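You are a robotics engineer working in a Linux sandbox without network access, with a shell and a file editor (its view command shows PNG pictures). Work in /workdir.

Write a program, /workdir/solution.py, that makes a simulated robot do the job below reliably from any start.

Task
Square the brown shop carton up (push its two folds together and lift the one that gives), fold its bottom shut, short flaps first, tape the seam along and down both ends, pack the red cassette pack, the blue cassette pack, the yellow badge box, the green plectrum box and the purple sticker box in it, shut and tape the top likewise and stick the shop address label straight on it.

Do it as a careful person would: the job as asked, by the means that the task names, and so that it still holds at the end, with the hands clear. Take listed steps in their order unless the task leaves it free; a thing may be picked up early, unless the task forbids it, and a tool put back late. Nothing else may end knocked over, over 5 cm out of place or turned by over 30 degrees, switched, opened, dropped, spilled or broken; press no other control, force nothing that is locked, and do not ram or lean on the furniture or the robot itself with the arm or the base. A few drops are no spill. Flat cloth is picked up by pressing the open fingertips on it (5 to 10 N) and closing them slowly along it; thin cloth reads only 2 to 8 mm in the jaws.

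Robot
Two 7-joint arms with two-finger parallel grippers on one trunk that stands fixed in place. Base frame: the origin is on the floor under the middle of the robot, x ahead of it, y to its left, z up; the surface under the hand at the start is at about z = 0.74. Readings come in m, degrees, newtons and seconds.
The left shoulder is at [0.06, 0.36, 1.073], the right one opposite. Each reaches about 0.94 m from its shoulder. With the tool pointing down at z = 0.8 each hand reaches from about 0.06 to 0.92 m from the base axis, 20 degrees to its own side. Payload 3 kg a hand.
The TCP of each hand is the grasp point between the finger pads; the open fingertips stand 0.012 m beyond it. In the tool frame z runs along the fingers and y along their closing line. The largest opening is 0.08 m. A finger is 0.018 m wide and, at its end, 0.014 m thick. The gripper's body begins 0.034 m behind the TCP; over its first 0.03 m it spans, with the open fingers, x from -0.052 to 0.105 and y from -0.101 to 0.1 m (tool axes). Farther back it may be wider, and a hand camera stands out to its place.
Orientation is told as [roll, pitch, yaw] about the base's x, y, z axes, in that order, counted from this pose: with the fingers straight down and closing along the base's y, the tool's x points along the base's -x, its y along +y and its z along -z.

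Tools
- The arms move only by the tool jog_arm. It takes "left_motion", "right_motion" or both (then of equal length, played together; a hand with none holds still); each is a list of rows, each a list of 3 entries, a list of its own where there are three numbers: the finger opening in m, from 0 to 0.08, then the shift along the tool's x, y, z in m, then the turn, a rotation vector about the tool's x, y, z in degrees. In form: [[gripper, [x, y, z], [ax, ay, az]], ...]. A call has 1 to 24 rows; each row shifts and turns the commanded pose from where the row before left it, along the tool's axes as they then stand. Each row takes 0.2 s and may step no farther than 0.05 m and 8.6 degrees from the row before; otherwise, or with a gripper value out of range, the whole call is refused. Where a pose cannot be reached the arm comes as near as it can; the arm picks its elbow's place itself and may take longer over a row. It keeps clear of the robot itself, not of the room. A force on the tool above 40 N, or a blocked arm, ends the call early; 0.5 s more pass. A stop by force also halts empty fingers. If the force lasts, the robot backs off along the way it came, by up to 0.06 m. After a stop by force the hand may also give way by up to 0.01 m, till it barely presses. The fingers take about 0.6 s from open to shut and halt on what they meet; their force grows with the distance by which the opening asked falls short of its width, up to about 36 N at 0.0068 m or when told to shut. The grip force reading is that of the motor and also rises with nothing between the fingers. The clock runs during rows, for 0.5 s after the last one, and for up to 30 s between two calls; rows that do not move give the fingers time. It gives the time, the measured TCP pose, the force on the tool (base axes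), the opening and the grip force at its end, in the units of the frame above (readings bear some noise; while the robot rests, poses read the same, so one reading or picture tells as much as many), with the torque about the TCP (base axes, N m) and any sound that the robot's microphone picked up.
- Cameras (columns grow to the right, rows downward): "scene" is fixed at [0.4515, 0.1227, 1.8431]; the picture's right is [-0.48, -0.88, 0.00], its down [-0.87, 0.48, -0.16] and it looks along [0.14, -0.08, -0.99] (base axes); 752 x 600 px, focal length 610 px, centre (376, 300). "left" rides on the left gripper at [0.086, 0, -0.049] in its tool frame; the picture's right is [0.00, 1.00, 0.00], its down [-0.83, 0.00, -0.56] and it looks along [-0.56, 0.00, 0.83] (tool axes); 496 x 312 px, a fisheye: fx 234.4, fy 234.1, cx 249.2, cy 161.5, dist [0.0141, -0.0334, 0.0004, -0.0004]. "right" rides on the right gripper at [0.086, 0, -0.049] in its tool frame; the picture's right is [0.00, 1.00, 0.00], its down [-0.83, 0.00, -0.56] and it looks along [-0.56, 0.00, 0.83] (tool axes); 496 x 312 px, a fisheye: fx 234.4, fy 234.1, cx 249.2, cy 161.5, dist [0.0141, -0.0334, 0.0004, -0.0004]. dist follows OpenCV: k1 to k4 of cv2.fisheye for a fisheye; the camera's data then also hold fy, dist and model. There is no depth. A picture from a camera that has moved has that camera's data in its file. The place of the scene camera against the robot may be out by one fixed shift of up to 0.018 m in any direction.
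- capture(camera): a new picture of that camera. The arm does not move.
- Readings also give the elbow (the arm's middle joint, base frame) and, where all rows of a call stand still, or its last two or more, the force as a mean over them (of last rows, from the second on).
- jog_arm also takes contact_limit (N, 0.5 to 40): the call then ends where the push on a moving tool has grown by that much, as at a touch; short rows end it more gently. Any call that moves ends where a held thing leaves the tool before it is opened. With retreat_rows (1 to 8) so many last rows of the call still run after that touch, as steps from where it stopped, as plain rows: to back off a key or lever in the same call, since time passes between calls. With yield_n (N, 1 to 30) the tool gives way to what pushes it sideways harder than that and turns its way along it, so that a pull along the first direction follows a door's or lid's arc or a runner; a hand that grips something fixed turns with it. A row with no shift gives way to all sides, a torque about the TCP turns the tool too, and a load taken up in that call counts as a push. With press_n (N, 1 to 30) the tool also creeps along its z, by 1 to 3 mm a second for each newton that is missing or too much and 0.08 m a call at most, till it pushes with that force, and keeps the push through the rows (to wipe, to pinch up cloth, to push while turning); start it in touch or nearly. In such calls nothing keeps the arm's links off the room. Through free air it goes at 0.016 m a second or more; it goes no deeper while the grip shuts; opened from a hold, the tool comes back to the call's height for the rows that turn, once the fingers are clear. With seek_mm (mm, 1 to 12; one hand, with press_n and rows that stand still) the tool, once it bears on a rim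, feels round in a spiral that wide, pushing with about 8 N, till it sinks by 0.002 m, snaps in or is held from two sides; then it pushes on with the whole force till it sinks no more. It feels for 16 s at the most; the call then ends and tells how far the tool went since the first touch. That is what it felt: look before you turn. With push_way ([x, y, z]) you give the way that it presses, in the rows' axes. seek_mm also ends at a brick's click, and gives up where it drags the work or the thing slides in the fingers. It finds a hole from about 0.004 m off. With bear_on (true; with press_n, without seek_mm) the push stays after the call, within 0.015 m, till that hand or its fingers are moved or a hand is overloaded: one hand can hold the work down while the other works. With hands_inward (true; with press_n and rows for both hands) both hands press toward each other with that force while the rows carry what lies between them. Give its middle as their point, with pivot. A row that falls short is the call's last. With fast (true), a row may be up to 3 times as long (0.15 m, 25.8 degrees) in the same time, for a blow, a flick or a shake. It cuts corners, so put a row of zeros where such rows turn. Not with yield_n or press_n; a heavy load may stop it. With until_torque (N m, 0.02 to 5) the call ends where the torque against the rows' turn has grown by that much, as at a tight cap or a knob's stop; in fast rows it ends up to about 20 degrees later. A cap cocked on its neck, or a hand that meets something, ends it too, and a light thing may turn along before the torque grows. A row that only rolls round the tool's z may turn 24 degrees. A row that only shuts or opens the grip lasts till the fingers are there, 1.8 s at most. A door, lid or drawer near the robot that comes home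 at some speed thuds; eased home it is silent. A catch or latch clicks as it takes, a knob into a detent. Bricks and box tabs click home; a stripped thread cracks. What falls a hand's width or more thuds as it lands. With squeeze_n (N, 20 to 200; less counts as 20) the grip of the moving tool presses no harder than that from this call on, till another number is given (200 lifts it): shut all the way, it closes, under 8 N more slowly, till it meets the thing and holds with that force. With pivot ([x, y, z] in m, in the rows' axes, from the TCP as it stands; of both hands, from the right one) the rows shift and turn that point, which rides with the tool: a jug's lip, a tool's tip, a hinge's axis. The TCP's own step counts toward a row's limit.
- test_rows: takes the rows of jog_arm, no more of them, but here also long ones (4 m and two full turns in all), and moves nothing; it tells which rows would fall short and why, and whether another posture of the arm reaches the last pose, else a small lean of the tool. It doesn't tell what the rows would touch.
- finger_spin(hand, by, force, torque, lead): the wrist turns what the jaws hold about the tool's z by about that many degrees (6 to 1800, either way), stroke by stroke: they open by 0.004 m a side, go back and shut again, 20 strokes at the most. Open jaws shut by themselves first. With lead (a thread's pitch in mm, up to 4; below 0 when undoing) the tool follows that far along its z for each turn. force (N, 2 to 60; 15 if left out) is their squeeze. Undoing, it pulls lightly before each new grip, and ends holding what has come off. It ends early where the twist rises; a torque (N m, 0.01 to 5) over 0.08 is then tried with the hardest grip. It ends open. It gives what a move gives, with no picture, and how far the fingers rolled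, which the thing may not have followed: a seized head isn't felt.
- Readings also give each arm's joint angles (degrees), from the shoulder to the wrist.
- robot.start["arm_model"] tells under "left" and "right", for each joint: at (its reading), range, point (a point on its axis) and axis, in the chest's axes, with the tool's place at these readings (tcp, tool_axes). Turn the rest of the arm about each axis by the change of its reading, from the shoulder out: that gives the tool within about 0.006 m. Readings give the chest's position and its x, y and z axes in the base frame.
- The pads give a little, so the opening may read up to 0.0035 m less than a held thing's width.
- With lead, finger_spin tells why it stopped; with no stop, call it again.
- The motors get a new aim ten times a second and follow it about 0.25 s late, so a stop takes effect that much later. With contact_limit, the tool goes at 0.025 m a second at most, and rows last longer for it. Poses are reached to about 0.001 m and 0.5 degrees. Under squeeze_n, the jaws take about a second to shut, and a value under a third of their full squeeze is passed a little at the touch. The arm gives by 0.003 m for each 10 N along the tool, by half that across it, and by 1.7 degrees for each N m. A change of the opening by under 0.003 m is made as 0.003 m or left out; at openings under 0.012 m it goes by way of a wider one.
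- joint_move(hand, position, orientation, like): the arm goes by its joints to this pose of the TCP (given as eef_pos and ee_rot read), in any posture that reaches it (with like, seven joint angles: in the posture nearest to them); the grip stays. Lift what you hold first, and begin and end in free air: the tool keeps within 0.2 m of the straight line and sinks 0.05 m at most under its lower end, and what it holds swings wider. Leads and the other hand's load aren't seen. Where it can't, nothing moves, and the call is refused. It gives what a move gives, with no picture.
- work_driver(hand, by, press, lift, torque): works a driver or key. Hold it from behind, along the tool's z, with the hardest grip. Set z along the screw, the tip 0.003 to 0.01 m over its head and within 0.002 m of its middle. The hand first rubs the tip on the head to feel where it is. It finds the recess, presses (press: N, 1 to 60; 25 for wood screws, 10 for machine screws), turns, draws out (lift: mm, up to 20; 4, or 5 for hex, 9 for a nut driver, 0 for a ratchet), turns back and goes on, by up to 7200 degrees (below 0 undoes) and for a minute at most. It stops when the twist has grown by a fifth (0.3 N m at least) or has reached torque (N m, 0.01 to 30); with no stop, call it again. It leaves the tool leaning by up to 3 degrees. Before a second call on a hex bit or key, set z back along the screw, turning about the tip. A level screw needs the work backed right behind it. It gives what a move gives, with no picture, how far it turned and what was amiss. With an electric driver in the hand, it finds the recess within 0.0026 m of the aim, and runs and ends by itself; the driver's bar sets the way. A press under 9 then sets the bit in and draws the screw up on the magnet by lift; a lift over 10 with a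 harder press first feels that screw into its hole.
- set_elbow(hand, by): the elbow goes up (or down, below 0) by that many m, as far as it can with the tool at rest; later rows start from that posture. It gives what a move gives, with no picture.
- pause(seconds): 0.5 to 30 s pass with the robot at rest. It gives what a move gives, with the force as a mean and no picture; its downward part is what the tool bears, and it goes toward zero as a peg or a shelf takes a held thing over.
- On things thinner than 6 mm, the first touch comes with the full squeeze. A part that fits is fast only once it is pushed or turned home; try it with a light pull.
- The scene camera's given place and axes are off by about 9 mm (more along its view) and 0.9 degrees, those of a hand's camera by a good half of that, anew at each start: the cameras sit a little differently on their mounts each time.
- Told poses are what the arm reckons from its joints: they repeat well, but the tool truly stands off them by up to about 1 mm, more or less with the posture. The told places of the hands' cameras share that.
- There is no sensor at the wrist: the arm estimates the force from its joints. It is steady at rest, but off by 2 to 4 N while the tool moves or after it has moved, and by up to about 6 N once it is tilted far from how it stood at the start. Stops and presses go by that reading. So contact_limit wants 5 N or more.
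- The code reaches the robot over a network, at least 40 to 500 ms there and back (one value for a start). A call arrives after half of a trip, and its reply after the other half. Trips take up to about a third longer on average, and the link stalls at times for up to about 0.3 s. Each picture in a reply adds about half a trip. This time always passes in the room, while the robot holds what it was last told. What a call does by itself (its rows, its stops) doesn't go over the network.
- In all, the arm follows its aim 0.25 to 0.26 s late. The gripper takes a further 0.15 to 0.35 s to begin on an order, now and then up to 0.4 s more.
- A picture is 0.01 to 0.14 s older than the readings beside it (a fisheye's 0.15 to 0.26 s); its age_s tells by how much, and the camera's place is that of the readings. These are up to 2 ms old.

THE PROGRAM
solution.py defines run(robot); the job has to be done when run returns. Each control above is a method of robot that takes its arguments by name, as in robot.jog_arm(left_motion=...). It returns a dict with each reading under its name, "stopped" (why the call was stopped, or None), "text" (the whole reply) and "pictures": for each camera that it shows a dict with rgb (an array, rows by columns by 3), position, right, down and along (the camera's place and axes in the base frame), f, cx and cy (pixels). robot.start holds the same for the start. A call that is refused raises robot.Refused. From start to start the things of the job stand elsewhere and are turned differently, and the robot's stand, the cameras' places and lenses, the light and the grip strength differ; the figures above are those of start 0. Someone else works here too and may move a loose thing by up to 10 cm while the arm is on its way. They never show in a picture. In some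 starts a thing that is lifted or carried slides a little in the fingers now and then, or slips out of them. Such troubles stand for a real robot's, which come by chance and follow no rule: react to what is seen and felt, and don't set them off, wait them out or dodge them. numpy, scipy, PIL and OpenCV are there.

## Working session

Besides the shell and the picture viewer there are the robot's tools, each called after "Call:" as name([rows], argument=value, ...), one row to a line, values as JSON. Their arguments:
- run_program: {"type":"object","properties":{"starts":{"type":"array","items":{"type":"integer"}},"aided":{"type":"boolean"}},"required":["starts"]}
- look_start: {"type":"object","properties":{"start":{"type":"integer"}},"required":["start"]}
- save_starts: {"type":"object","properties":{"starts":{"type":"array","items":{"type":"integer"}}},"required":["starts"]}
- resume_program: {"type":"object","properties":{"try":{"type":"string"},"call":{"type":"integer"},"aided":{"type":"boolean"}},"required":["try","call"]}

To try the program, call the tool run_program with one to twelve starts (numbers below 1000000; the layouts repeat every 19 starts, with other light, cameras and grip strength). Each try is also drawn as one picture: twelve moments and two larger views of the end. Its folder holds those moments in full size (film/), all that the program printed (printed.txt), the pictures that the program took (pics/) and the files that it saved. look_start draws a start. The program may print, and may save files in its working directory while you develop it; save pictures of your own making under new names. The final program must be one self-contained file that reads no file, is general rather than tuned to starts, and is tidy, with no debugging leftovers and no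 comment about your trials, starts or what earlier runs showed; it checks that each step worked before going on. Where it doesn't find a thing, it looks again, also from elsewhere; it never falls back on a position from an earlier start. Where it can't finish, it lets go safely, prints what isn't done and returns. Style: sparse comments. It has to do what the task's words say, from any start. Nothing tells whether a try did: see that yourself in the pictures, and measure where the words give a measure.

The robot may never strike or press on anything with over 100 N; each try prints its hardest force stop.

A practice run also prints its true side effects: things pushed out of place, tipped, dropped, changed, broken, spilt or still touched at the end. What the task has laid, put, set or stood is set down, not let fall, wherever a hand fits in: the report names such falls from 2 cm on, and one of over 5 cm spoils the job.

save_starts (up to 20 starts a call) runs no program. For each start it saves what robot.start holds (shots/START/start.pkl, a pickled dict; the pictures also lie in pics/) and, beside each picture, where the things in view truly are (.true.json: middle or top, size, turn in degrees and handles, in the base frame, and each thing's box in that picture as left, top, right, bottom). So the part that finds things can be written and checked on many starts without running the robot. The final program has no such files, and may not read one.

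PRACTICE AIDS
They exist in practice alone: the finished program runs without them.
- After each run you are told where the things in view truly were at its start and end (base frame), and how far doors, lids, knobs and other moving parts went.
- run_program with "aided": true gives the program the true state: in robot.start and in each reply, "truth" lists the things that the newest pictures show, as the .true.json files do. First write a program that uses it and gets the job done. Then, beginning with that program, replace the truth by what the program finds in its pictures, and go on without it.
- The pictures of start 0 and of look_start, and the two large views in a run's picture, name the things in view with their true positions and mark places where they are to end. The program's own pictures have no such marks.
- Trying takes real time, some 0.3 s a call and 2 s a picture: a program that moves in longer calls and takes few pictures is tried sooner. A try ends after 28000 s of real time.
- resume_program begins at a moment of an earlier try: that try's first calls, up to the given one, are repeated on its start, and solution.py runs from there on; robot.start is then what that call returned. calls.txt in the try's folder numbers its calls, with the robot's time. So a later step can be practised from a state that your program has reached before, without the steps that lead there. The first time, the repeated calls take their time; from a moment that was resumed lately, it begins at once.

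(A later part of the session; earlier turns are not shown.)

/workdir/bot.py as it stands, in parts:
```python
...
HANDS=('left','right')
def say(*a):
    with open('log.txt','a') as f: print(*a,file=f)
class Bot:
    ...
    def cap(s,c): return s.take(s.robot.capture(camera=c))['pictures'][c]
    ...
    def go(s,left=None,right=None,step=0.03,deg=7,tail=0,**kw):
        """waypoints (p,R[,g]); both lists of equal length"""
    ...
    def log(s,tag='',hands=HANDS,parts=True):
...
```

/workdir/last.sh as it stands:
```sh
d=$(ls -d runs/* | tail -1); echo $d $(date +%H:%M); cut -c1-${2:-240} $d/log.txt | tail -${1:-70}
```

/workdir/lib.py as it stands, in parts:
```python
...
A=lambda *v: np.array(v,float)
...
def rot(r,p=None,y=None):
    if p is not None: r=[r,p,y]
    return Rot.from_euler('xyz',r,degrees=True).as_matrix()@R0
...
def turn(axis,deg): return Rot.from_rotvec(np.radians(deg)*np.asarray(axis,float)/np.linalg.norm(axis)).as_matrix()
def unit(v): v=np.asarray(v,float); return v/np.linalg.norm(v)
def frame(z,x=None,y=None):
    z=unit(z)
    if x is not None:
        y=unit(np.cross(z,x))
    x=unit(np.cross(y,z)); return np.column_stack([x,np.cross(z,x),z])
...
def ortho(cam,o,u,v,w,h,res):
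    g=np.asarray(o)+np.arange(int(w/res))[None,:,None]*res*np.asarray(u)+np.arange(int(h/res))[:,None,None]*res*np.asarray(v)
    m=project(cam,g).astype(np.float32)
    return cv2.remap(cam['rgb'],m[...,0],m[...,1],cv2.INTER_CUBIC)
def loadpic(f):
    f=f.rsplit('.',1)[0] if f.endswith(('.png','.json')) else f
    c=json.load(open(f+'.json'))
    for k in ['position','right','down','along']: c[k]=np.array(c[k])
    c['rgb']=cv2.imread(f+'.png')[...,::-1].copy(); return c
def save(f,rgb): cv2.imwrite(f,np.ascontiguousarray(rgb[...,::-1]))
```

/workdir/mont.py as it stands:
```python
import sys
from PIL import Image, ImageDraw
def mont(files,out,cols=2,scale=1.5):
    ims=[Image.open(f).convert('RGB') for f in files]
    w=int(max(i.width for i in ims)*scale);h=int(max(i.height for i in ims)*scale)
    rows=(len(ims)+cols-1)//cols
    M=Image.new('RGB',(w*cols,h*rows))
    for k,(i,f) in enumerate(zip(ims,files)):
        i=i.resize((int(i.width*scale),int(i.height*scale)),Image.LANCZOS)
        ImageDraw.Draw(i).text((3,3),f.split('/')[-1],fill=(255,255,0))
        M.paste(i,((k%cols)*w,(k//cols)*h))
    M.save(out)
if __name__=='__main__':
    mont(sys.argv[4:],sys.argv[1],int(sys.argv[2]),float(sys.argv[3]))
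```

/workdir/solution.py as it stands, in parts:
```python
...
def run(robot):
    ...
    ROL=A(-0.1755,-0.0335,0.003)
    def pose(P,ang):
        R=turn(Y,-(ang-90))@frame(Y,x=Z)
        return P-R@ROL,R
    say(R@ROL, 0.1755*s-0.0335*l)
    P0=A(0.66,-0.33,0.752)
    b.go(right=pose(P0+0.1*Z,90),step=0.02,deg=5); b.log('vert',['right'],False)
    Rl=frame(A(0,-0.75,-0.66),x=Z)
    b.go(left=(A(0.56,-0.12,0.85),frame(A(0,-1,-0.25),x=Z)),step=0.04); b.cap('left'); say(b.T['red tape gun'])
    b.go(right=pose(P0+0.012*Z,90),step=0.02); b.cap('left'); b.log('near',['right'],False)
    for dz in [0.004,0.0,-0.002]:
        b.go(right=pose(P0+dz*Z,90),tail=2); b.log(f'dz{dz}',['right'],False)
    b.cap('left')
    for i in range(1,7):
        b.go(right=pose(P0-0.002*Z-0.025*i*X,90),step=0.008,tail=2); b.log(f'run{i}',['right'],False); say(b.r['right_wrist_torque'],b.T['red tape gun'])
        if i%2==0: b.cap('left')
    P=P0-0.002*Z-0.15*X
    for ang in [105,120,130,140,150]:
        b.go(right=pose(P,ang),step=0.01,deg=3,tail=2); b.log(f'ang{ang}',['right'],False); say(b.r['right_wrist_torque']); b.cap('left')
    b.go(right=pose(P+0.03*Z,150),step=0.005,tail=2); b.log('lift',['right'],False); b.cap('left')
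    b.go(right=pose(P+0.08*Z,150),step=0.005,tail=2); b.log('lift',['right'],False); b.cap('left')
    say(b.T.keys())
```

View /workdir/v/a.png

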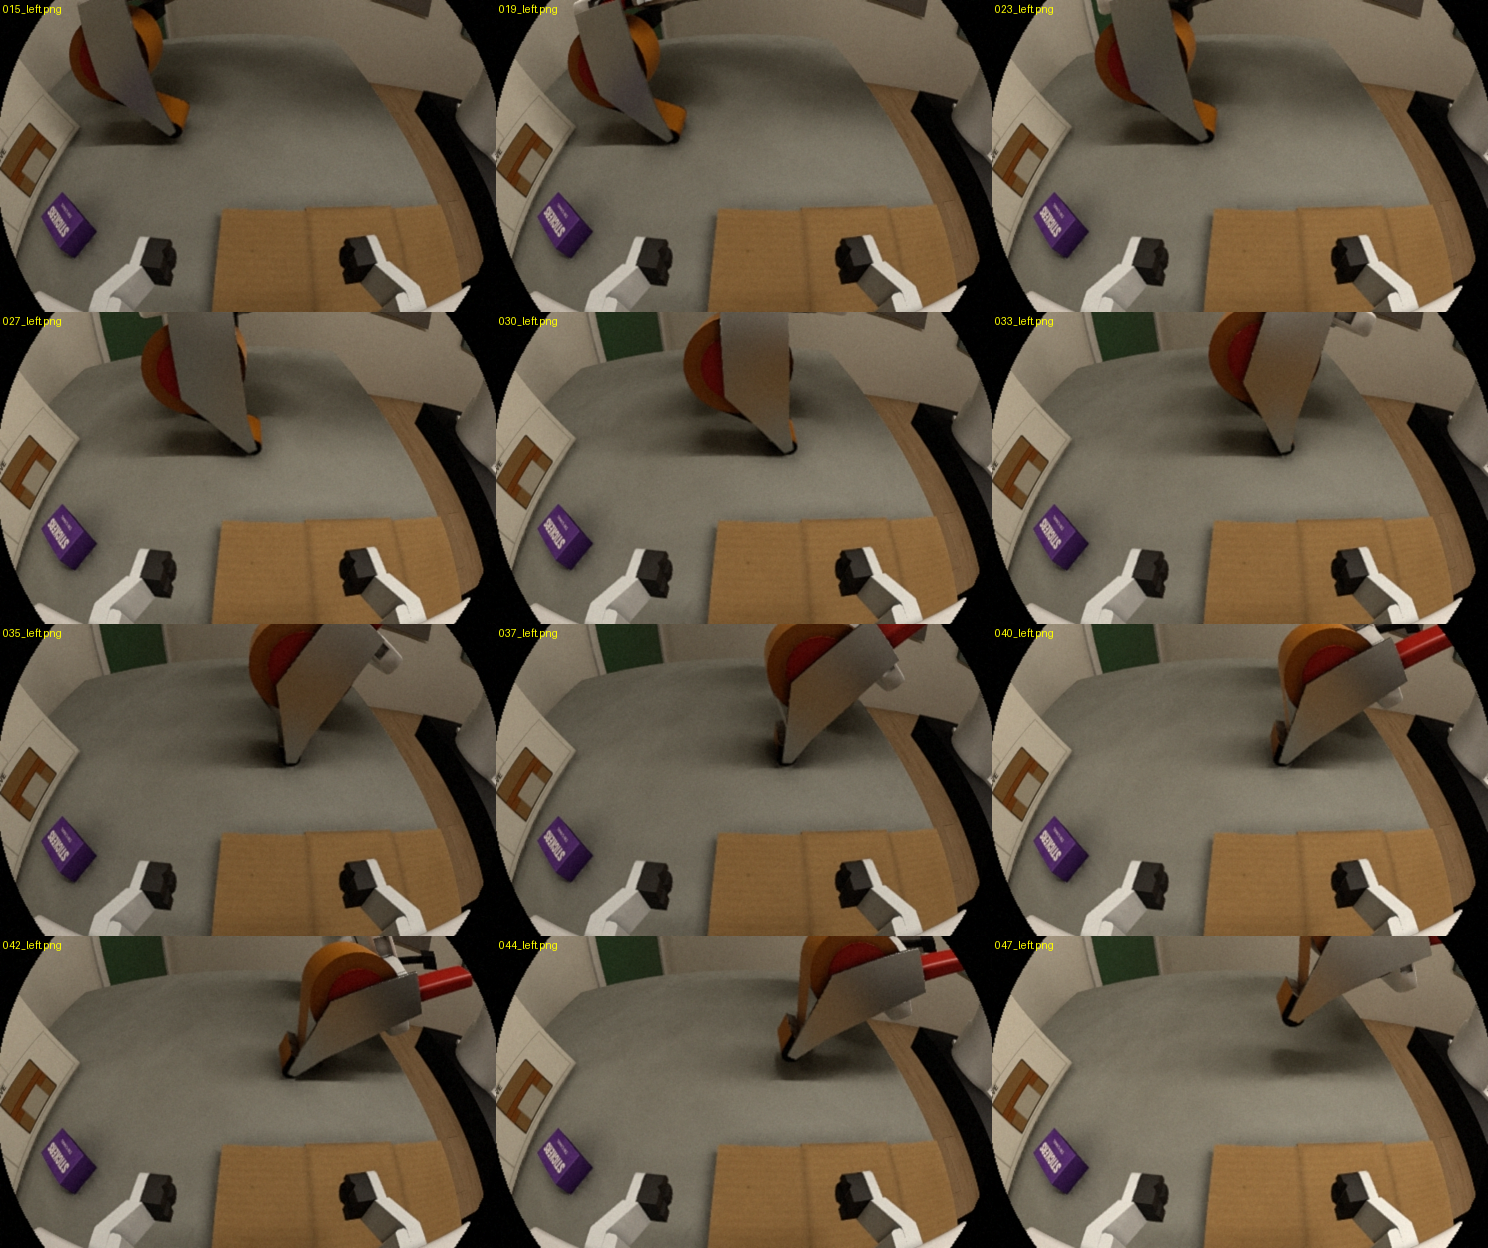

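```bash
cd /workdir; python - <<'E'
from lib import *
out=[]
for n,x in [('015',0.66),('023',0.61),('027',0.56),('030',0.51),('037',0.51),('042',0.51),('044',0.51),('047',0.51)]:
    c=loadpic(f'runs/016_start17/pics/{n}_left')
    z0=0.86 if n<'044' else (0.89 if n=='044' else 0.94)
    out.append(ortho(c,A(x+0.08,-0.305,z0),-X,-Z,0.16,0.14,0.00042))
save('v/a.png',np.vstack([np.hstack(out[:4]),np.hstack(out[4:])]))
E
```

```text
(no output)
```

View /workdir/v/a.png

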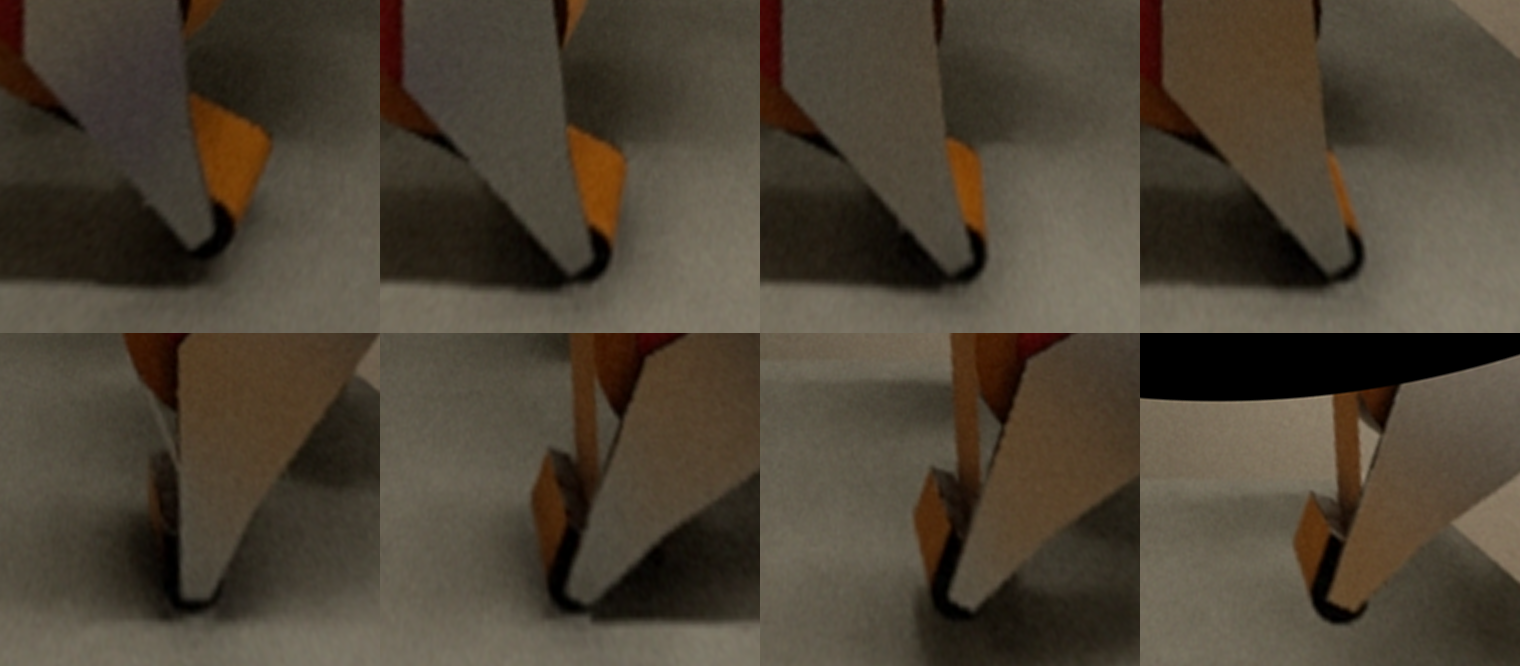

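```bash
cd /workdir; python - <<'E'
s=open('solution.py').read()
i=s.index("    def pose(P,ang)")
s=s[:i]+'''    def pose(P,ang):
        R=turn(Y,(ang-90))@frame(Y,x=Z)
        return P-R@ROL,R
    P0=A(0.58,-0.10,0.7645)
    b.go(right=pose(P0+0.1*Z,90),step=0.02,deg=5); b.log('vert',['right'],False)
    b.go(left=[(A(0.47,0.12,0.85),rot(0,0,0),0.0),(A(0.47,0.12,0.765),None)],step=0.04)
    b.go(left=(A(0.47,0.12,0.753),None),step=0.003,tail=1); b.log('hold',parts=False)
    b.go(right=pose(P0+0.012*Z,90),step=0.02); b.log('near',['right'],False)
    for dz in [0.004,0.0,-0.003]:
        b.go(right=pose(P0+dz*Z,90),tail=2); b.log(f'dz{dz}',['right'],False)
    for i in range(1,7):
        b.go(right=pose(P0-0.003*Z-0.025*i*X,90),step=0.008,tail=2); b.log(f'run{i}',['right'],False); say(b.r['right_wrist_torque'])
        if i%3==0: b.cap('scene')
    P=P0-0.003*Z-0.15*X
    b.go(left=(A(0.47,0.12,0.9),None))
    b.go(left=(A(0.50,0.08,0.86),frame(A(0,-1,-0.25),x=Z)),step=0.04); b.cap('left')
    for ang in [105,115,125,130]:
        b.go(right=pose(P,ang),step=0.01,deg=3,tail=2); b.log(f'ang{ang}',['right'],False); say(b.r['right_wrist_torque']); b.cap('left')
    for dz in [0.01,0.02,0.04,0.08]:
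        b.go(right=pose(P+dz*Z,130),step=0.005,tail=2); b.log('lift',['right'],False); b.cap('left')
    say(list(b.T.keys())[-8:])
'''
open('solution.py','w').write(s)
E
```

```text
(no output)
```

Call:
run_program(starts=[17], aided=true)

```text
start 17: the program ran to its end; ended at 61 s after 40 calls; force stops 0; side effects: shop gun is still touched; picture: runs/017_start17/film.png
truly, at the start (base frame, m): brown shop carton middle [0.472, 0.066, 0.742], turned -92.0 degrees; red cassette pack middle [0.381, 0.33, 0.775], turned -93.0 degrees; brown shop carton inside top [0.43, 0.068, 0.823], turned -92.0 degrees; blue cassette pack middle [0.549, 0.438, 0.775], turned 129.0 degrees; yellow badge box middle [0.57, 0.323, 0.757], turned 136.0 degrees; green plectrum box middle [0.79, -0.01, 0.753], turned 125.0 degrees; purple sticker box middle [0.768, -0.171, 0.755], turned -30.0 degrees; shop address label middle [0.677, 0.302, 0.815], turned -74.0 degrees; brown shop carton back top flap middle [0.555, -0.097, 0.751], turned to 0.0 degrees (shut 90.0, open 0.0); brown shop carton back wall middle [0.466, -0.094, 0.751], turned to 178.0 degrees (shut 90.0, open 0.0); brown shop carton right top flap middle [0.55, -0.127, 0.745], turned to -0.0 degrees (shut 90.0, open 0.0); brown shop carton right wall middle [0.465, -0.124, 0.745], turned to 2.0 degrees (shut 90.0, open 0.0); brown shop carton front top flap middle [0.561, 0.063, 0.742], turned to 0.0 degrees (shut 90.0, open 0.0); brown shop carton left top flap middle [0.558, 0.093, 0.748], turned to 0.0 degrees (shut 90.0, open 0.0); brown shop carton left wall middle [0.473, 0.096, 0.748], turned to 2.0 degrees (shut 90.0, open 0.0); brown shop carton back bottom flap middle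 [0.377, -0.09, 0.751], turned to 0.0 degrees (shut 90.0, open 0.0)
truly, at the end (base frame, m): red cassette pack middle [0.381, 0.33, 0.775], turned -93.0 degrees; brown shop carton inside top [0.429, 0.067, 0.823], turned -92.0 degrees; green plectrum box middle [0.79, -0.01, 0.753], turned 125.0 degrees; purple sticker box middle [0.768, -0.171, 0.755], turned -30.0 degrees; shop address label middle [0.677, 0.302, 0.815], turned -74.0 degrees; red tape gun middle [0.561, -0.103, 0.917], turned 179.0 degrees; brown shop carton left wall middle [0.473, 0.096, 0.748], turned to 2.0 degrees (shut 90.0, open 0.0); brown shop carton left top flap middle [0.557, 0.093, 0.748], turned to -0.0 degrees (shut 90.0, open 0.0); brown shop carton front top flap middle [0.56, 0.063, 0.742], turned to 0.0 degrees (shut 90.0, open 0.0); brown shop carton left bottom flap middle [0.388, 0.099, 0.748], turned to 0.0 degrees (shut 90.0, open 0.0); brown shop carton front bottom flap middle [0.383, 0.069, 0.742], turned to 0.0 degrees (shut 90.0, open 0.0); brown shop carton back top flap middle [0.555, -0.097, 0.751], turned to 0.4 degrees (shut 90.0, open 0.0); brown shop carton back wall middle [0.466, -0.094, 0.751], turned to 178.0 degrees (shut 90.0, open 0.0); brown shop carton right top flap middle [0.55, -0.127, 0.745], turned to -0.0 degrees (shut 90.0, open 0.0); brown shop carton right wall middle [0.465, -0.124, 0.745], turned to 2.0 degrees (shut 90.0, open 0.0); brown shop carton back bottom flap middle [0.377, -0.091, 0.751], turned to 0.0 degrees (shut 90.0, open 0.0)
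truly, parts that move: brown shop carton back top flap turns from 90 (shut) to 0 (open) degrees: 0 at the start, 0 to 0.5 on the way, 0.4 at the end; brown shop carton back wall turns from 90 (shut) to 0 (open) degrees: 178 at the start, 178 to 178 on the way, 178 at the end; brown shop carton right top flap turns from 90 (shut) to 0 (open) degrees: -0 at the start, -0.1 to -0 on the way, -0 at the end; brown shop carton right wall turns from 90 (shut) to 0 (open) degrees: 2 at the start, 2 to 2 on the way, 2 at the end; brown shop carton front top flap turns from 90 (shut) to 0 (open) degrees: 0 at the start, 0 to 0 on the way, 0 at the end; brown shop carton left top flap turns from 90 (shut) to 0 (open) degrees: 0 at the start, 0 to 0 on the way, -0 at the end; brown shop carton left wall turns from 90 (shut) to 0 (open) degrees: 2 at the start, 2 to 2 on the way, 2 at the end; brown shop carton back bottom flap turns from 90 (shut) to 0 (open) degrees: 0 at the start, 0 to 0 on the way, 0 at the end
```

```bash
cd /workdir; ./last.sh 60 200; d=$(ls -d runs/* | tail -1); python mont.py v/a.png 3 1 $(ls $d/pics/*left.png | tail -9)
```

```text
runs/017_start17 22:40
{'name': 'red tape gun', 'centre': [0.621, -0.437, 0.769], 'size': [0.307, 0.125, 0.058], 'yaw': 29.0, 'tilt': 0, 'foot_top_z': [0.74, 0.798], 'handles': [[0.548, -0.498, 0.769]]}
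9.9 grip |R 600,-469,770 F-1,-1,1 w22
13.1 up |R 600,-469,1018 F-1,0,-5 w22
19.9 vert |R 614,-104,1039 F1,-1,-2 w22
23.7 hold |L 470,120,761 F-5,2,22 w0 |R 614,-104,1040 F1,-1,-3 w22
25.3 near |R 614,-104,952 F2,-1,-3 w22
26.5 dz0.004 |R 614,-104,944 F2,-1,-2 w22
27.7 dz0.0 |R 614,-104,941 F2,-0,-2 w22
28.9 dz-0.003 |R 614,-103,940 F3,0,6 w22
30.7 run1 |R 590,-103,940 F4,0,4 w22
[0.0, -0.18, 0.67]
32.5 run2 |R 565,-103,940 F4,-0,8 w22
[-0.1, -0.25, 0.5]
34.2 run3 |R 540,-103,940 F3,-2,7 w22
[0.3, -0.1, 0.48]
36.2 run4 |R 515,-103,940 F2,-3,9 w22
[-0.05, -0.27, 0.27]
38.0 run5 |R 491,-103,940 F3,-2,9 w22
[-0.11, -0.15, 0.45]
39.8 run6 |R 466,-103,940 F2,-0,11 w22
[-0.03, -0.14, 0.28]
47.5 ang105 |R 509,-103,923 F1,-1,1 w22
[0.22, 0.13, 0.32]
49.4 ang115 |R 536,-103,907 F1,-0,-0 w22
[0.25, -0.03, 0.44]
51.4 ang125 |R 559,-104,886 F0,-1,1 w22
[0.5, 0.1, 0.3]
52.9 ang130 |R 570,-103,876 F1,-2,4 w22
[0.26, -0.29, 0.64]
54.4 lift |R 570,-104,884 F-0,-2,-3 w22
56.0 lift |R 570,-104,894 F0,-2,-2 w22
57.9 lift |R 570,-103,914 F0,-0,-3 w22
60.6 lift |R 570,-104,954 F1,-1,-4 w22
['front top flap', 'left top flap', 'left wall', 'back bottom flap', 'left bottom flap', 'front bottom flap', 'red tape gun', 'label feeder']
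```

View /workdir/v/a.png

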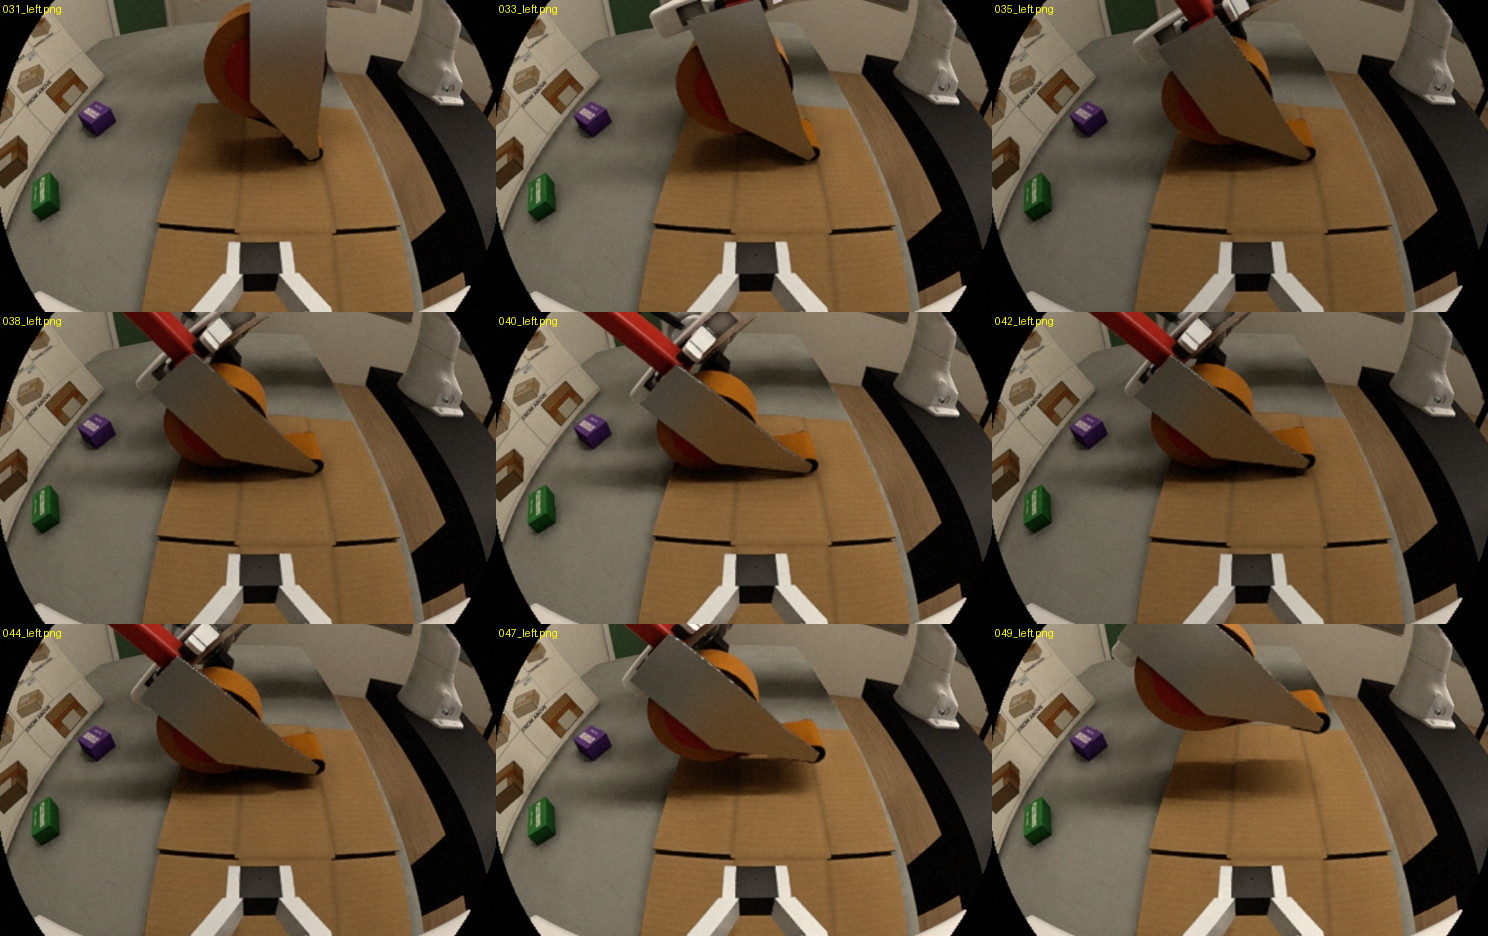

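```bash
cd /workdir; cat > solution.py <<'E'
import sys; sys.path.insert(0,'/workdir')
from bot import *
def run(robot):
    b=Bot(robot)
    b.go(left=(A(0.48,0.2,1.0),rot(0,10,0)),right=(A(0.42,-0.4,1.0),rot(0,20,0)),step=0.045);b.cap('right')
    t=b.T['red tape gun']; say(t); a=np.radians(t['yaw']); s=A(np.cos(a),np.sin(a),0); l=np.cross(Z,s); c=A(*t['centre']); c[2]=0.74
    R=rot(0,34,t['yaw'])
    for ds,dl in [(0.13,-0.035),(0.09,-0.02),(0.13,0.03),(0.19,-0.035),(0.13,-0.1)]:
        C=c+ds*s+dl*l+0.19*Z
        b.go(right=(C-R@A(0.086,0,-0.049),R),step=0.04); b.cap('right')
E
```

```text
(no output)
```

Call:
run_program(starts=[17], aided=true)

```text
start 17: the program ran to its end; ended at 10 s after 12 calls; force stops 0; side effects: none; picture: runs/018_start17/film.png
truly, at the start (base frame, m): brown shop carton middle [0.472, 0.066, 0.742], turned -92.0 degrees; red cassette pack middle [0.381, 0.33, 0.775], turned -93.0 degrees; brown shop carton inside top [0.43, 0.068, 0.823], turned -92.0 degrees; blue cassette pack middle [0.549, 0.438, 0.775], turned 129.0 degrees; yellow badge box middle [0.57, 0.323, 0.757], turned 136.0 degrees; green plectrum box middle [0.79, -0.01, 0.753], turned 125.0 degrees; purple sticker box middle [0.768, -0.171, 0.755], turned -30.0 degrees; shop address label middle [0.677, 0.302, 0.815], turned -74.0 degrees; brown shop carton back top flap middle [0.555, -0.097, 0.751], turned to 0.0 degrees (shut 90.0, open 0.0); brown shop carton back wall middle [0.466, -0.094, 0.751], turned to 178.0 degrees (shut 90.0, open 0.0); brown shop carton right top flap middle [0.55, -0.127, 0.745], turned to -0.0 degrees (shut 90.0, open 0.0); brown shop carton right wall middle [0.465, -0.124, 0.745], turned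 to 2.0 degrees (shut 90.0, open 0.0); brown shop carton front top flap middle [0.561, 0.063, 0.742], turned to 0.0 degrees (shut 90.0, open 0.0); brown shop carton left top flap middle [0.558, 0.093, 0.748], turned to 0.0 degrees (shut 90.0, open 0.0); brown shop carton left wall middle [0.473, 0.096, 0.748], turned to 2.0 degrees (shut 90.0, open 0.0); brown shop carton back bottom flap middle [0.377, -0.09, 0.751], turned to 0.0 degrees (shut 90.0, open 0.0)
truly, at the end (base frame, m): brown shop carton middle [0.472, 0.066, 0.742], turned -92.0 degrees; red cassette pack middle [0.381, 0.33, 0.775], turned -93.0 degrees; brown shop carton inside top [0.43, 0.068, 0.823], turned -92.0 degrees; blue cassette pack middle [0.549, 0.438, 0.775], turned 129.0 degrees; yellow badge box middle [0.57, 0.323, 0.757], turned 136.0 degrees; green plectrum box middle [0.79, -0.01, 0.753], turned 125.0 degrees; purple sticker box middle [0.768, -0.171, 0.755], turned -30.0 degrees; shop address label middle [0.677, 0.302, 0.815], turned -74.0 degrees; red tape gun middle [0.621, -0.437, 0.769], turned 29.0 degrees; brown shop carton left wall middle [0.473, 0.096, 0.748], turned to 2.0 degrees (shut 90.0, open 0.0); brown shop carton left top flap middle [0.558, 0.093, 0.748], turned to 0.0 degrees (shut 90.0, open 0.0); brown shop carton left bottom flap middle [0.388, 0.099, 0.748], turned to 0.0 degrees (shut 90.0, open 0.0); carton leaflet middle [0.965, -0.149, 0.873], turned -94.0 degrees; brown shop carton front top flap middle [0.561, 0.063, 0.742], turned to 0.0 degrees (shut 90.0, open 0.0); brown shop carton front bottom flap middle [0.383, 0.069, 0.742], turned to 0.0 degrees (shut 90.0, open 0.0); brown shop carton right top flap middle [0.55, -0.127, 0.745], turned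 to -0.0 degrees (shut 90.0, open 0.0)
truly, parts that move: brown shop carton back top flap turns from 90 (shut) to 0 (open) degrees: 0 at the start, 0 to 0 on the way, 0 at the end; brown shop carton back wall turns from 90 (shut) to 0 (open) degrees: 178 at the start, 178 to 178 on the way, 178 at the end; brown shop carton right top flap turns from 90 (shut) to 0 (open) degrees: -0 at the start, -0 to -0 on the way, -0 at the end; brown shop carton right wall turns from 90 (shut) to 0 (open) degrees: 2 at the start, 2 to 2 on the way, 2 at the end; brown shop carton front top flap turns from 90 (shut) to 0 (open) degrees: 0 at the start, 0 to 0 on the way, 0 at the end; brown shop carton left top flap turns from 90 (shut) to 0 (open) degrees: 0 at the start, 0 to 0 on the way, 0 at the end; brown shop carton left wall turns from 90 (shut) to 0 (open) degrees: 2 at the start, 2 to 2 on the way, 2 at the end; brown shop carton back bottom flap turns from 90 (shut) to 0 (open) degrees: 0 at the start, 0 to 0 on the way, 0 at the end
```

```bash
cd /workdir; python - <<'E'
from lib import *
import glob
d=sorted(glob.glob('runs/*'))[-1]
a=np.radians(29); s=A(np.cos(a),np.sin(a),0); l=np.cross(Z,s); c0=A(0.621,-0.437,0.79)
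out=[]
for f in sorted(glob.glob(d+'/pics/*right.png'))[1:]:
    c=loadpic(f); out.append(ortho(c,c0+0.02*s+0.06*l,s,-l,0.16,0.14,0.00032))
save('v/a.png',np.vstack([np.hstack(out[:3]),np.hstack(out[3:])]))
E
```

```text
(no output)
```

View /workdir/v/a.png

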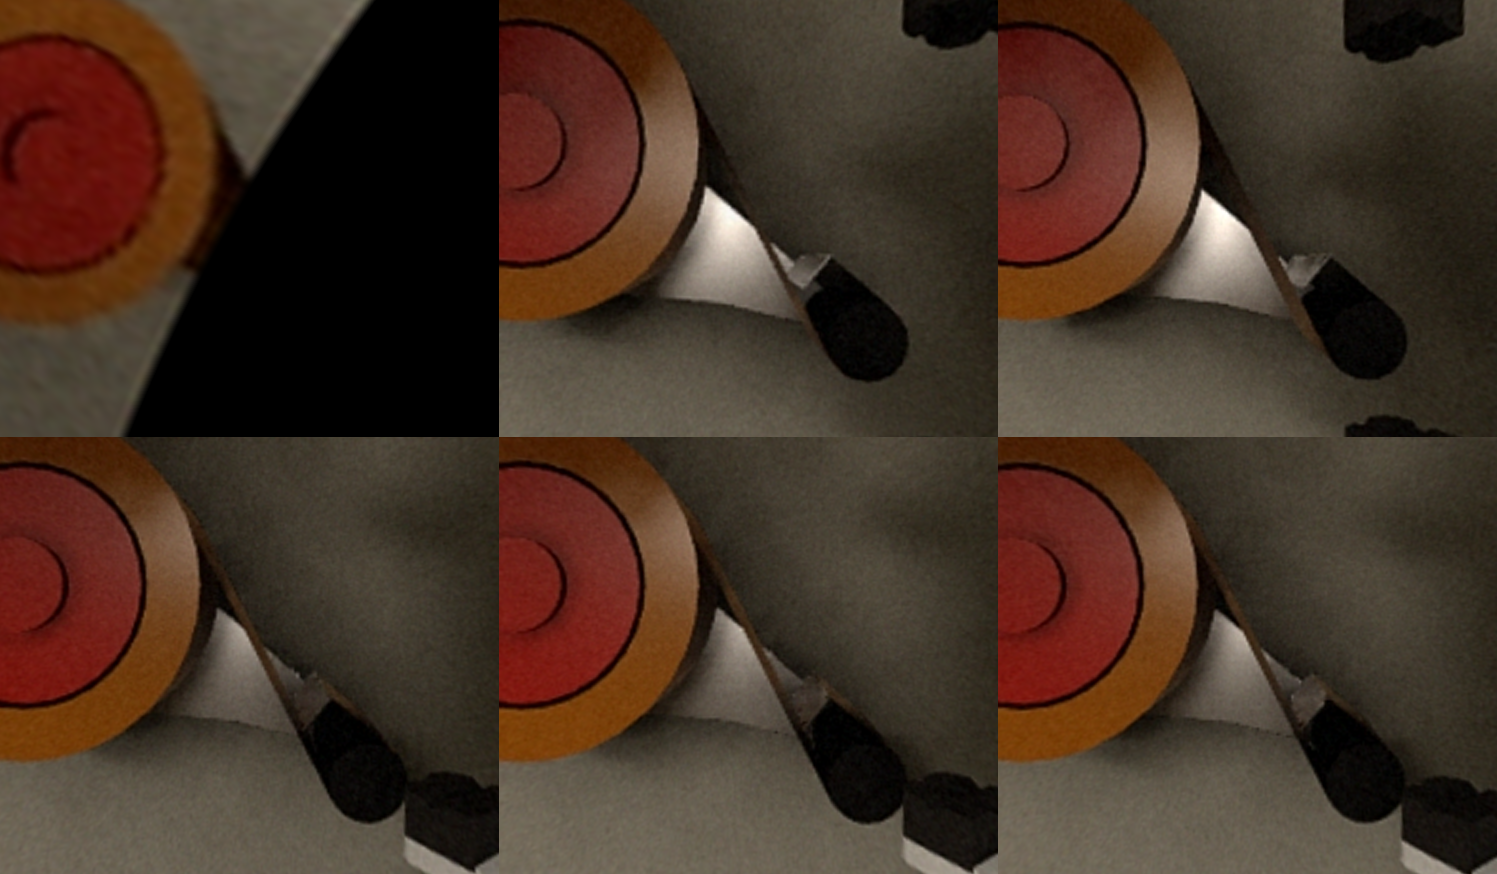

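```bash
cd /workdir
./last.sh 5 200; tail -3 runs/015_start17/calls.txt | cut -c1-150
cat > ex.py <<'E'
from bot import *
I=np.interp
def carton(b):
    """centre and axes (u: left->right wall, n: front->back wall, w: bottom->top) from truth"""
    T=b.T; P=lambda n:A(*T[n]['centre'])
    c=(P('left wall')+P('right wall'))/2; u=unit(P('right wall')-P('left wall'))
    n=P('back wall')-c; n=unit(n-u*(n@u)); return c,u,n,np.cross(n,u)
def flaps(b,end='bottom'):
    return ' '.join(f"{k[0].upper()}{b.T[k+' '+end+' flap']['now']:.0f}{'' if k+' '+end+' flap' in b.seen else '?'}" for k in ('left','right','front','back'))
E
cat > solution.py <<'E'
import sys; sys.path.insert(0,'/workdir')
from ex import *
def run(robot):
    b=Bot(robot); b.cap('scene')
    c,u,n,v=carton(b); say(c,u,n,v)
    c[2]=0.824; u[2]=0; u=unit(u); v=np.cross(Z,u)
    al=np.radians(40); w=unit(Z-v)
    def hands(gap,M=np.eye(3),C=c):
        o={}
        for h,out in (('left',-u),('right',u)):
            R=frame(-(np.cos(al)*out+np.sin(al)*w),x=out)
            p=out*(0.113+gap)+0.025*Z-R@A(-0.009,0,0.012)
            o[h]=(C+M@p,M@R,0.04)
        return o
    H=hands(0.03)
    b.go(**{h:(H[h][0]+0.12*Z,H[h][1],0.04) for h in H},step=0.04,deg=8); b.log('over')
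    b.go(**H); b.go(**hands(0.002),step=0.01); b.log('near')
    b.go(**hands(-0.003),step=0.002,tail=2); b.log('sq')
    seq=[hands(-0.003,turn(u,-a),c+Z*dz) for a,dz in [(0,0.01),(10,0.04),(20,0.06),(30,0.075),(45,0.08),(60,0.08),(75,0.07),(90,0.055)]]
    b.go(**{h:[s[h] for s in seq] for h in HANDS},step=0.015,deg=4); b.cap('scene'); b.log('flipped'); say(carton(b),b.r['left_joint angles'],b.r['right_joint angles'])
    M=turn(u,-90); C=c.copy(); C[2]=0.74+0.129
    b.go(**hands(-0.003,M,C),step=0.004); b.log('down')
    b.go(**hands(0.03,M,C),step=0.008); b.log('open')
    H=hands(0.05,M,C+0.15*Z); b.go(**H); b.cap('scene'); b.log('end'); say(carton(b))
E
```

```text
runs/018_start17 22:43
{'name': 'red tape gun', 'centre': [0.621, -0.437, 0.769], 'size': [0.307, 0.125, 0.058], 'yaw': 29.0, 'tilt': 0, 'foot_top_z': [0.74, 0.798], 'handles': [[0.548, -0.498, 0.769]]}
   off right 0.0378 ['right hand out of reach, approached as far as the arm can: row 11 (row 11: the arm is stretched; short by 0.038 m and 3.0 degrees)']
   off right 0.0321 ['right hand out of reach, approached as far as the arm can: row 2 (row 2: the arm is stretched; short by 0.033 m and 0.0 degrees)']
   off right 0.0914 ['right hand out of reach, approached as far as the arm can: row 1 (row 1: the arm is stretched; short by 0.03 m and 0.0 degrees)']
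   off right 0.107 ['right hand out of reach, approached as far as the arm can: row 1 (row 1: the arm is stretched; short by 0.035 m and 0.0 degrees)']
40 64.4 s jog_arm
41 85.0 s pause
42 85.1 s capture
```

Call:
resume_program(try="015_start17", call=42, aided=true)

```text
start 17: the program ran to its end; ended at 105 s after 14 calls; force stops 8, the hardest at 64 N; side effects: none; picture: runs/019_start17/film.png
truly, at the start (base frame, m): brown shop carton middle [0.472, 0.066, 0.742], turned -92.0 degrees; red cassette pack middle [0.381, 0.33, 0.775], turned -93.0 degrees; brown shop carton inside top [0.43, 0.068, 0.823], turned -92.0 degrees; blue cassette pack middle [0.549, 0.438, 0.775], turned 129.0 degrees; yellow badge box middle [0.57, 0.323, 0.757], turned 136.0 degrees; green plectrum box middle [0.79, -0.01, 0.753], turned 125.0 degrees; purple sticker box middle [0.768, -0.171, 0.755], turned -30.0 degrees; shop address label middle [0.677, 0.302, 0.815], turned -74.0 degrees; brown shop carton back top flap middle [0.555, -0.097, 0.751], turned to 0.0 degrees (shut 90.0, open 0.0); brown shop carton back wall middle [0.466, -0.094, 0.751], turned to 178.0 degrees (shut 90.0, open 0.0); brown shop carton right top flap middle [0.55, -0.127, 0.745], turned to -0.0 degrees (shut 90.0, open 0.0); brown shop carton right wall middle [0.465, -0.124, 0.745], turned to 2.0 degrees (shut 90.0, open 0.0); brown shop carton front top flap middle [0.561, 0.063, 0.742], turned to 0.0 degrees (shut 90.0, open 0.0); brown shop carton left top flap middle [0.558, 0.093, 0.748], turned to 0.0 degrees (shut 90.0, open 0.0); brown shop carton left wall middle [0.473, 0.096, 0.748], turned to 2.0 degrees (shut 90.0, open 0.0); brown shop carton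 back bottom flap middle [0.377, -0.09, 0.751], turned to 0.0 degrees (shut 90.0, open 0.0)
truly, at the end (base frame, m): brown shop carton middle [0.464, -0.073, 0.742], turned -91.0 degrees; red cassette pack middle [0.381, 0.33, 0.775], turned -93.0 degrees; brown shop carton inside top [0.421, -0.072, 0.823], turned -91.0 degrees; blue cassette pack middle [0.549, 0.438, 0.775], turned 129.0 degrees; yellow badge box middle [0.57, 0.323, 0.757], turned 136.0 degrees; green plectrum box middle [0.79, -0.01, 0.753], turned 125.0 degrees; purple sticker box middle [0.768, -0.171, 0.755], turned -30.0 degrees; shop address label middle [0.677, 0.302, 0.815], turned -74.0 degrees; brown shop carton left wall middle [0.466, 0.037, 0.824], turned to 88.8 degrees (shut 90.0, open 0.0); brown shop carton right wall middle [0.461, -0.186, 0.824], turned to 88.8 degrees (shut 90.0, open 0.0); brown shop carton back wall middle [0.463, -0.076, 0.905], turned to 91.2 degrees (shut 90.0, open 0.0); brown shop carton left top flap middle [0.551, 0.034, 0.824], turned to 1.5 degrees (shut 90.0, open 0.0); brown shop carton right top flap middle [0.546, -0.188, 0.823], turned to 0.7 degrees (shut 90.0, open 0.0); brown shop carton back top flap middle [0.552, -0.078, 0.905], turned to 0.1 degrees (shut 90.0, open 0.0); brown shop carton right bottom flap middle [0.376, -0.185, 0.823], turned to 0.0 degrees (shut 90.0, open 0.0); brown shop carton left bottom flap middle [0.381, 0.039, 0.824], turned to 0.0 degrees (shut 90.0, open 0.0)
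truly, parts that move: brown shop carton back top flap turns from 90 (shut) to 0 (open) degrees: 0 at the start, 0 to 0.1 on the way, 0.1 at the end; brown shop carton back wall turns from 90 (shut) to 0 (open) degrees: 178 at the start, 45 to 178 on the way, 91.2 at the end; brown shop carton right top flap turns from 90 (shut) to 0 (open) degrees: -0 at the start, -0 to 0.7 on the way, 0.7 at the end; brown shop carton right wall turns from 90 (shut) to 0 (open) degrees: 2 at the start, 2 to 135 on the way, 88.8 at the end; brown shop carton front top flap turns from 90 (shut) to 0 (open) degrees: 0 at the start, 0 to 1.3 on the way, 1.2 at the end; brown shop carton left top flap turns from 90 (shut) to 0 (open) degrees: 0 at the start, 0 to 1.5 on the way, 1.5 at the end; brown shop carton left wall turns from 90 (shut) to 0 (open) degrees: 2 at the start, 2 to 135 on the way, 88.8 at the end; brown shop carton back bottom flap turns from 90 (shut) to 0 (open) degrees: 0 at the start, 0 to 0.1 on the way, 0.1 at the end
```

```bash
cd /workdir; ./last.sh 30 300
```

```text
runs/019_start17 22:46
[ 0.465  -0.0755  0.824 ] [-0.0268961  -0.99963823  0.        ] [-4.97895603e-04  1.33962943e-05  9.99999876e-01] [ 9.99638111e-01 -2.68960927e-02  4.98075790e-04]
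88.9 over |L 468,82,970 F-3,0,4 w40 |R 460,-234,969 F2,-0,1 w40 | BB0 BW89 LB0 LT0 LW91 RB0 RT0 RW91 in[0.423, -0.077, 0.823] -92.0
   off left 0.1163 ['left hand out of reach, approached as far as the arm can: row 1 (row 1: joint 6 at its end (1 is at the shoulder); short by 0.026 m and 0.0 degrees)']
   off right 0.0899 ['left hand out of reach, approached as far as the arm can: row 1 (row 1: joint 6 at its end (1 is at the shoulder); short by 0.026 m and 0.0 degrees)']
   off left 0.1163 ['left hand out of reach, approached as far as the arm can: row 1 (row 1: joint 6 at its end (1 is at the shoulder); short by 0.007 m and 0.0 degrees)']
   off right 0.0871 ['left hand out of reach, approached as far as the arm can: row 1 (row 1: joint 6 at its end (1 is at the shoulder); short by 0.007 m and 0.0 degrees)']
90.7 near |L 467,81,963 F-3,1,2 w40 |R 460,-232,933 F1,1,-0 w40 | BB0 BW89 LB0 LT0 LW91 RB0 RT0 RW91 in[0.423, -0.077, 0.823] -92.0 left hand out of reach, approached as far as the arm can: row 1 (row 1: joint 6 at its end (1 is at the shoulder); short by 0.007 m and 0.0 degrees)
   off left 0.0326 ['left hand out of reach, approached as far as the arm can: row 7 (row 7: joint 6 at its end (1 is at the shoulder); short by 0.003 m and 1.0 degrees)']
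   off right 0.0204 ['left hand out of reach, approached as far as the arm can: row 7 (row 7: joint 6 at its end (1 is at the shoulder); short by 0.003 m and 1.0 degrees)']
   off left 0.0715 ['left hand out of reach, approached as far as the arm can: row 1 (row 1: joint 6 at its end (1 is at the shoulder); short by 0.032 m and 2.0 degrees)']
   off right 0.0304 ['left hand out of reach, approached as far as the arm can: row 1 (row 1: joint 6 at its end (1 is at the shoulder); short by 0.032 m and 2.0 degrees)']
   off left 0.1027 ['left hand out of reach, approached as far as the arm can: row 1 (row 1: joint 6 at its end (1 is at the shoulder); short by 0.047 m and 2.0 degrees)']
   off right 0.0237 ['left hand out of reach, approached as far as the arm can: row 1 (row 1: joint 6 at its end (1 is at the shoulder); short by 0.047 m and 2.0 degrees)']
94.3 sq |L 463,79,948 F-2,2,3 w40 |R 460,-208,872 F1,-0,1 w40 | BB0 BW89 LB0 LT0 LW91 RB0 RT0 RW91 in[0.423, -0.077, 0.823] -92.0 left hand out of reach, approached as far as the arm can: row 1 (row 1: joint 6 at its end (1 is at the shoulder); short by 0.047 m and 2.0 degrees)
   off left 0.0413 ['left hand out of reach, approached as far as the arm can: row 1 (row 1: joint 6 at its end (1 is at the shoulder); short by 0.01 m and 1.0 degrees)']
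   off right 0.0534 ['left hand out of reach, approached as far as the arm can: row 1 (row 1: joint 6 at its end (1 is at the shoulder); short by 0.01 m and 1.0 degrees)']
   STOP stopped in row 13 (right hand): the force on the tool passed its limit at 52 N (the readings are from after th
98.2 flipped |L 499,53,911 F-1,1,1 w40 |R 492,-204,916 F2,-1,3 w39 | BB0 BT0 BW91 FT1 LB0 LT1 LW89 RB0 in[0.424, -0.073, 0.823] -90.0
(array([ 0.4665, -0.0745,  0.8245]), array([ 0.00448421, -0.99997989,  0.00448421]), array([-0.00631518,  0.00445585,  0.99997013]), array([0.99997   , 0.0045124 , 0.00629508])) [-45.2, 41.8, 69.0, 131.8, 28.4, 36.9, -83.6] [101.7, -58.8, -101.3, 139.7, -6.1, 45.4, -68.2]
   STOP stopped in row 11 (right hand): the force on the tool passed its limit at 44 N (the readings are from after th
101.2 down |L 495,52,879 F-3,1,1 w40 |R 489,-205,888 F1,-0,0 w56 | BB0 BT0 BW91 FT1 LB0 LT2 LW89 RB0 in[0.422, -0.072, 0.823] -91.0
102.8 open |L 494,81,870 F-3,0,1 w40 |R 486,-234,870 F-0,1,1 w40 | BB0 BT0 BW91 FT1 LB0 LT2 LW89 RB0 in[0.421, -0.072, 0.823] -91.0
104.3 end |L 495,102,1020 F-3,0,2 w40 |R 485,-254,1020 F0,1,-1 w40 | BB0 BT0 BW91 FT1 LB0 LT2 LW89 RT1 in[0.421, -0.072, 0.823] -91.0
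(array([ 0.4665, -0.0745,  0.8245]), array([ 0.00448421, -0.99997989,  0.00448421]), array([-0.04354379,  0.00428475,  0.99904233]), array([0.99904146, 0.00467518, 0.0435237 ]))
```

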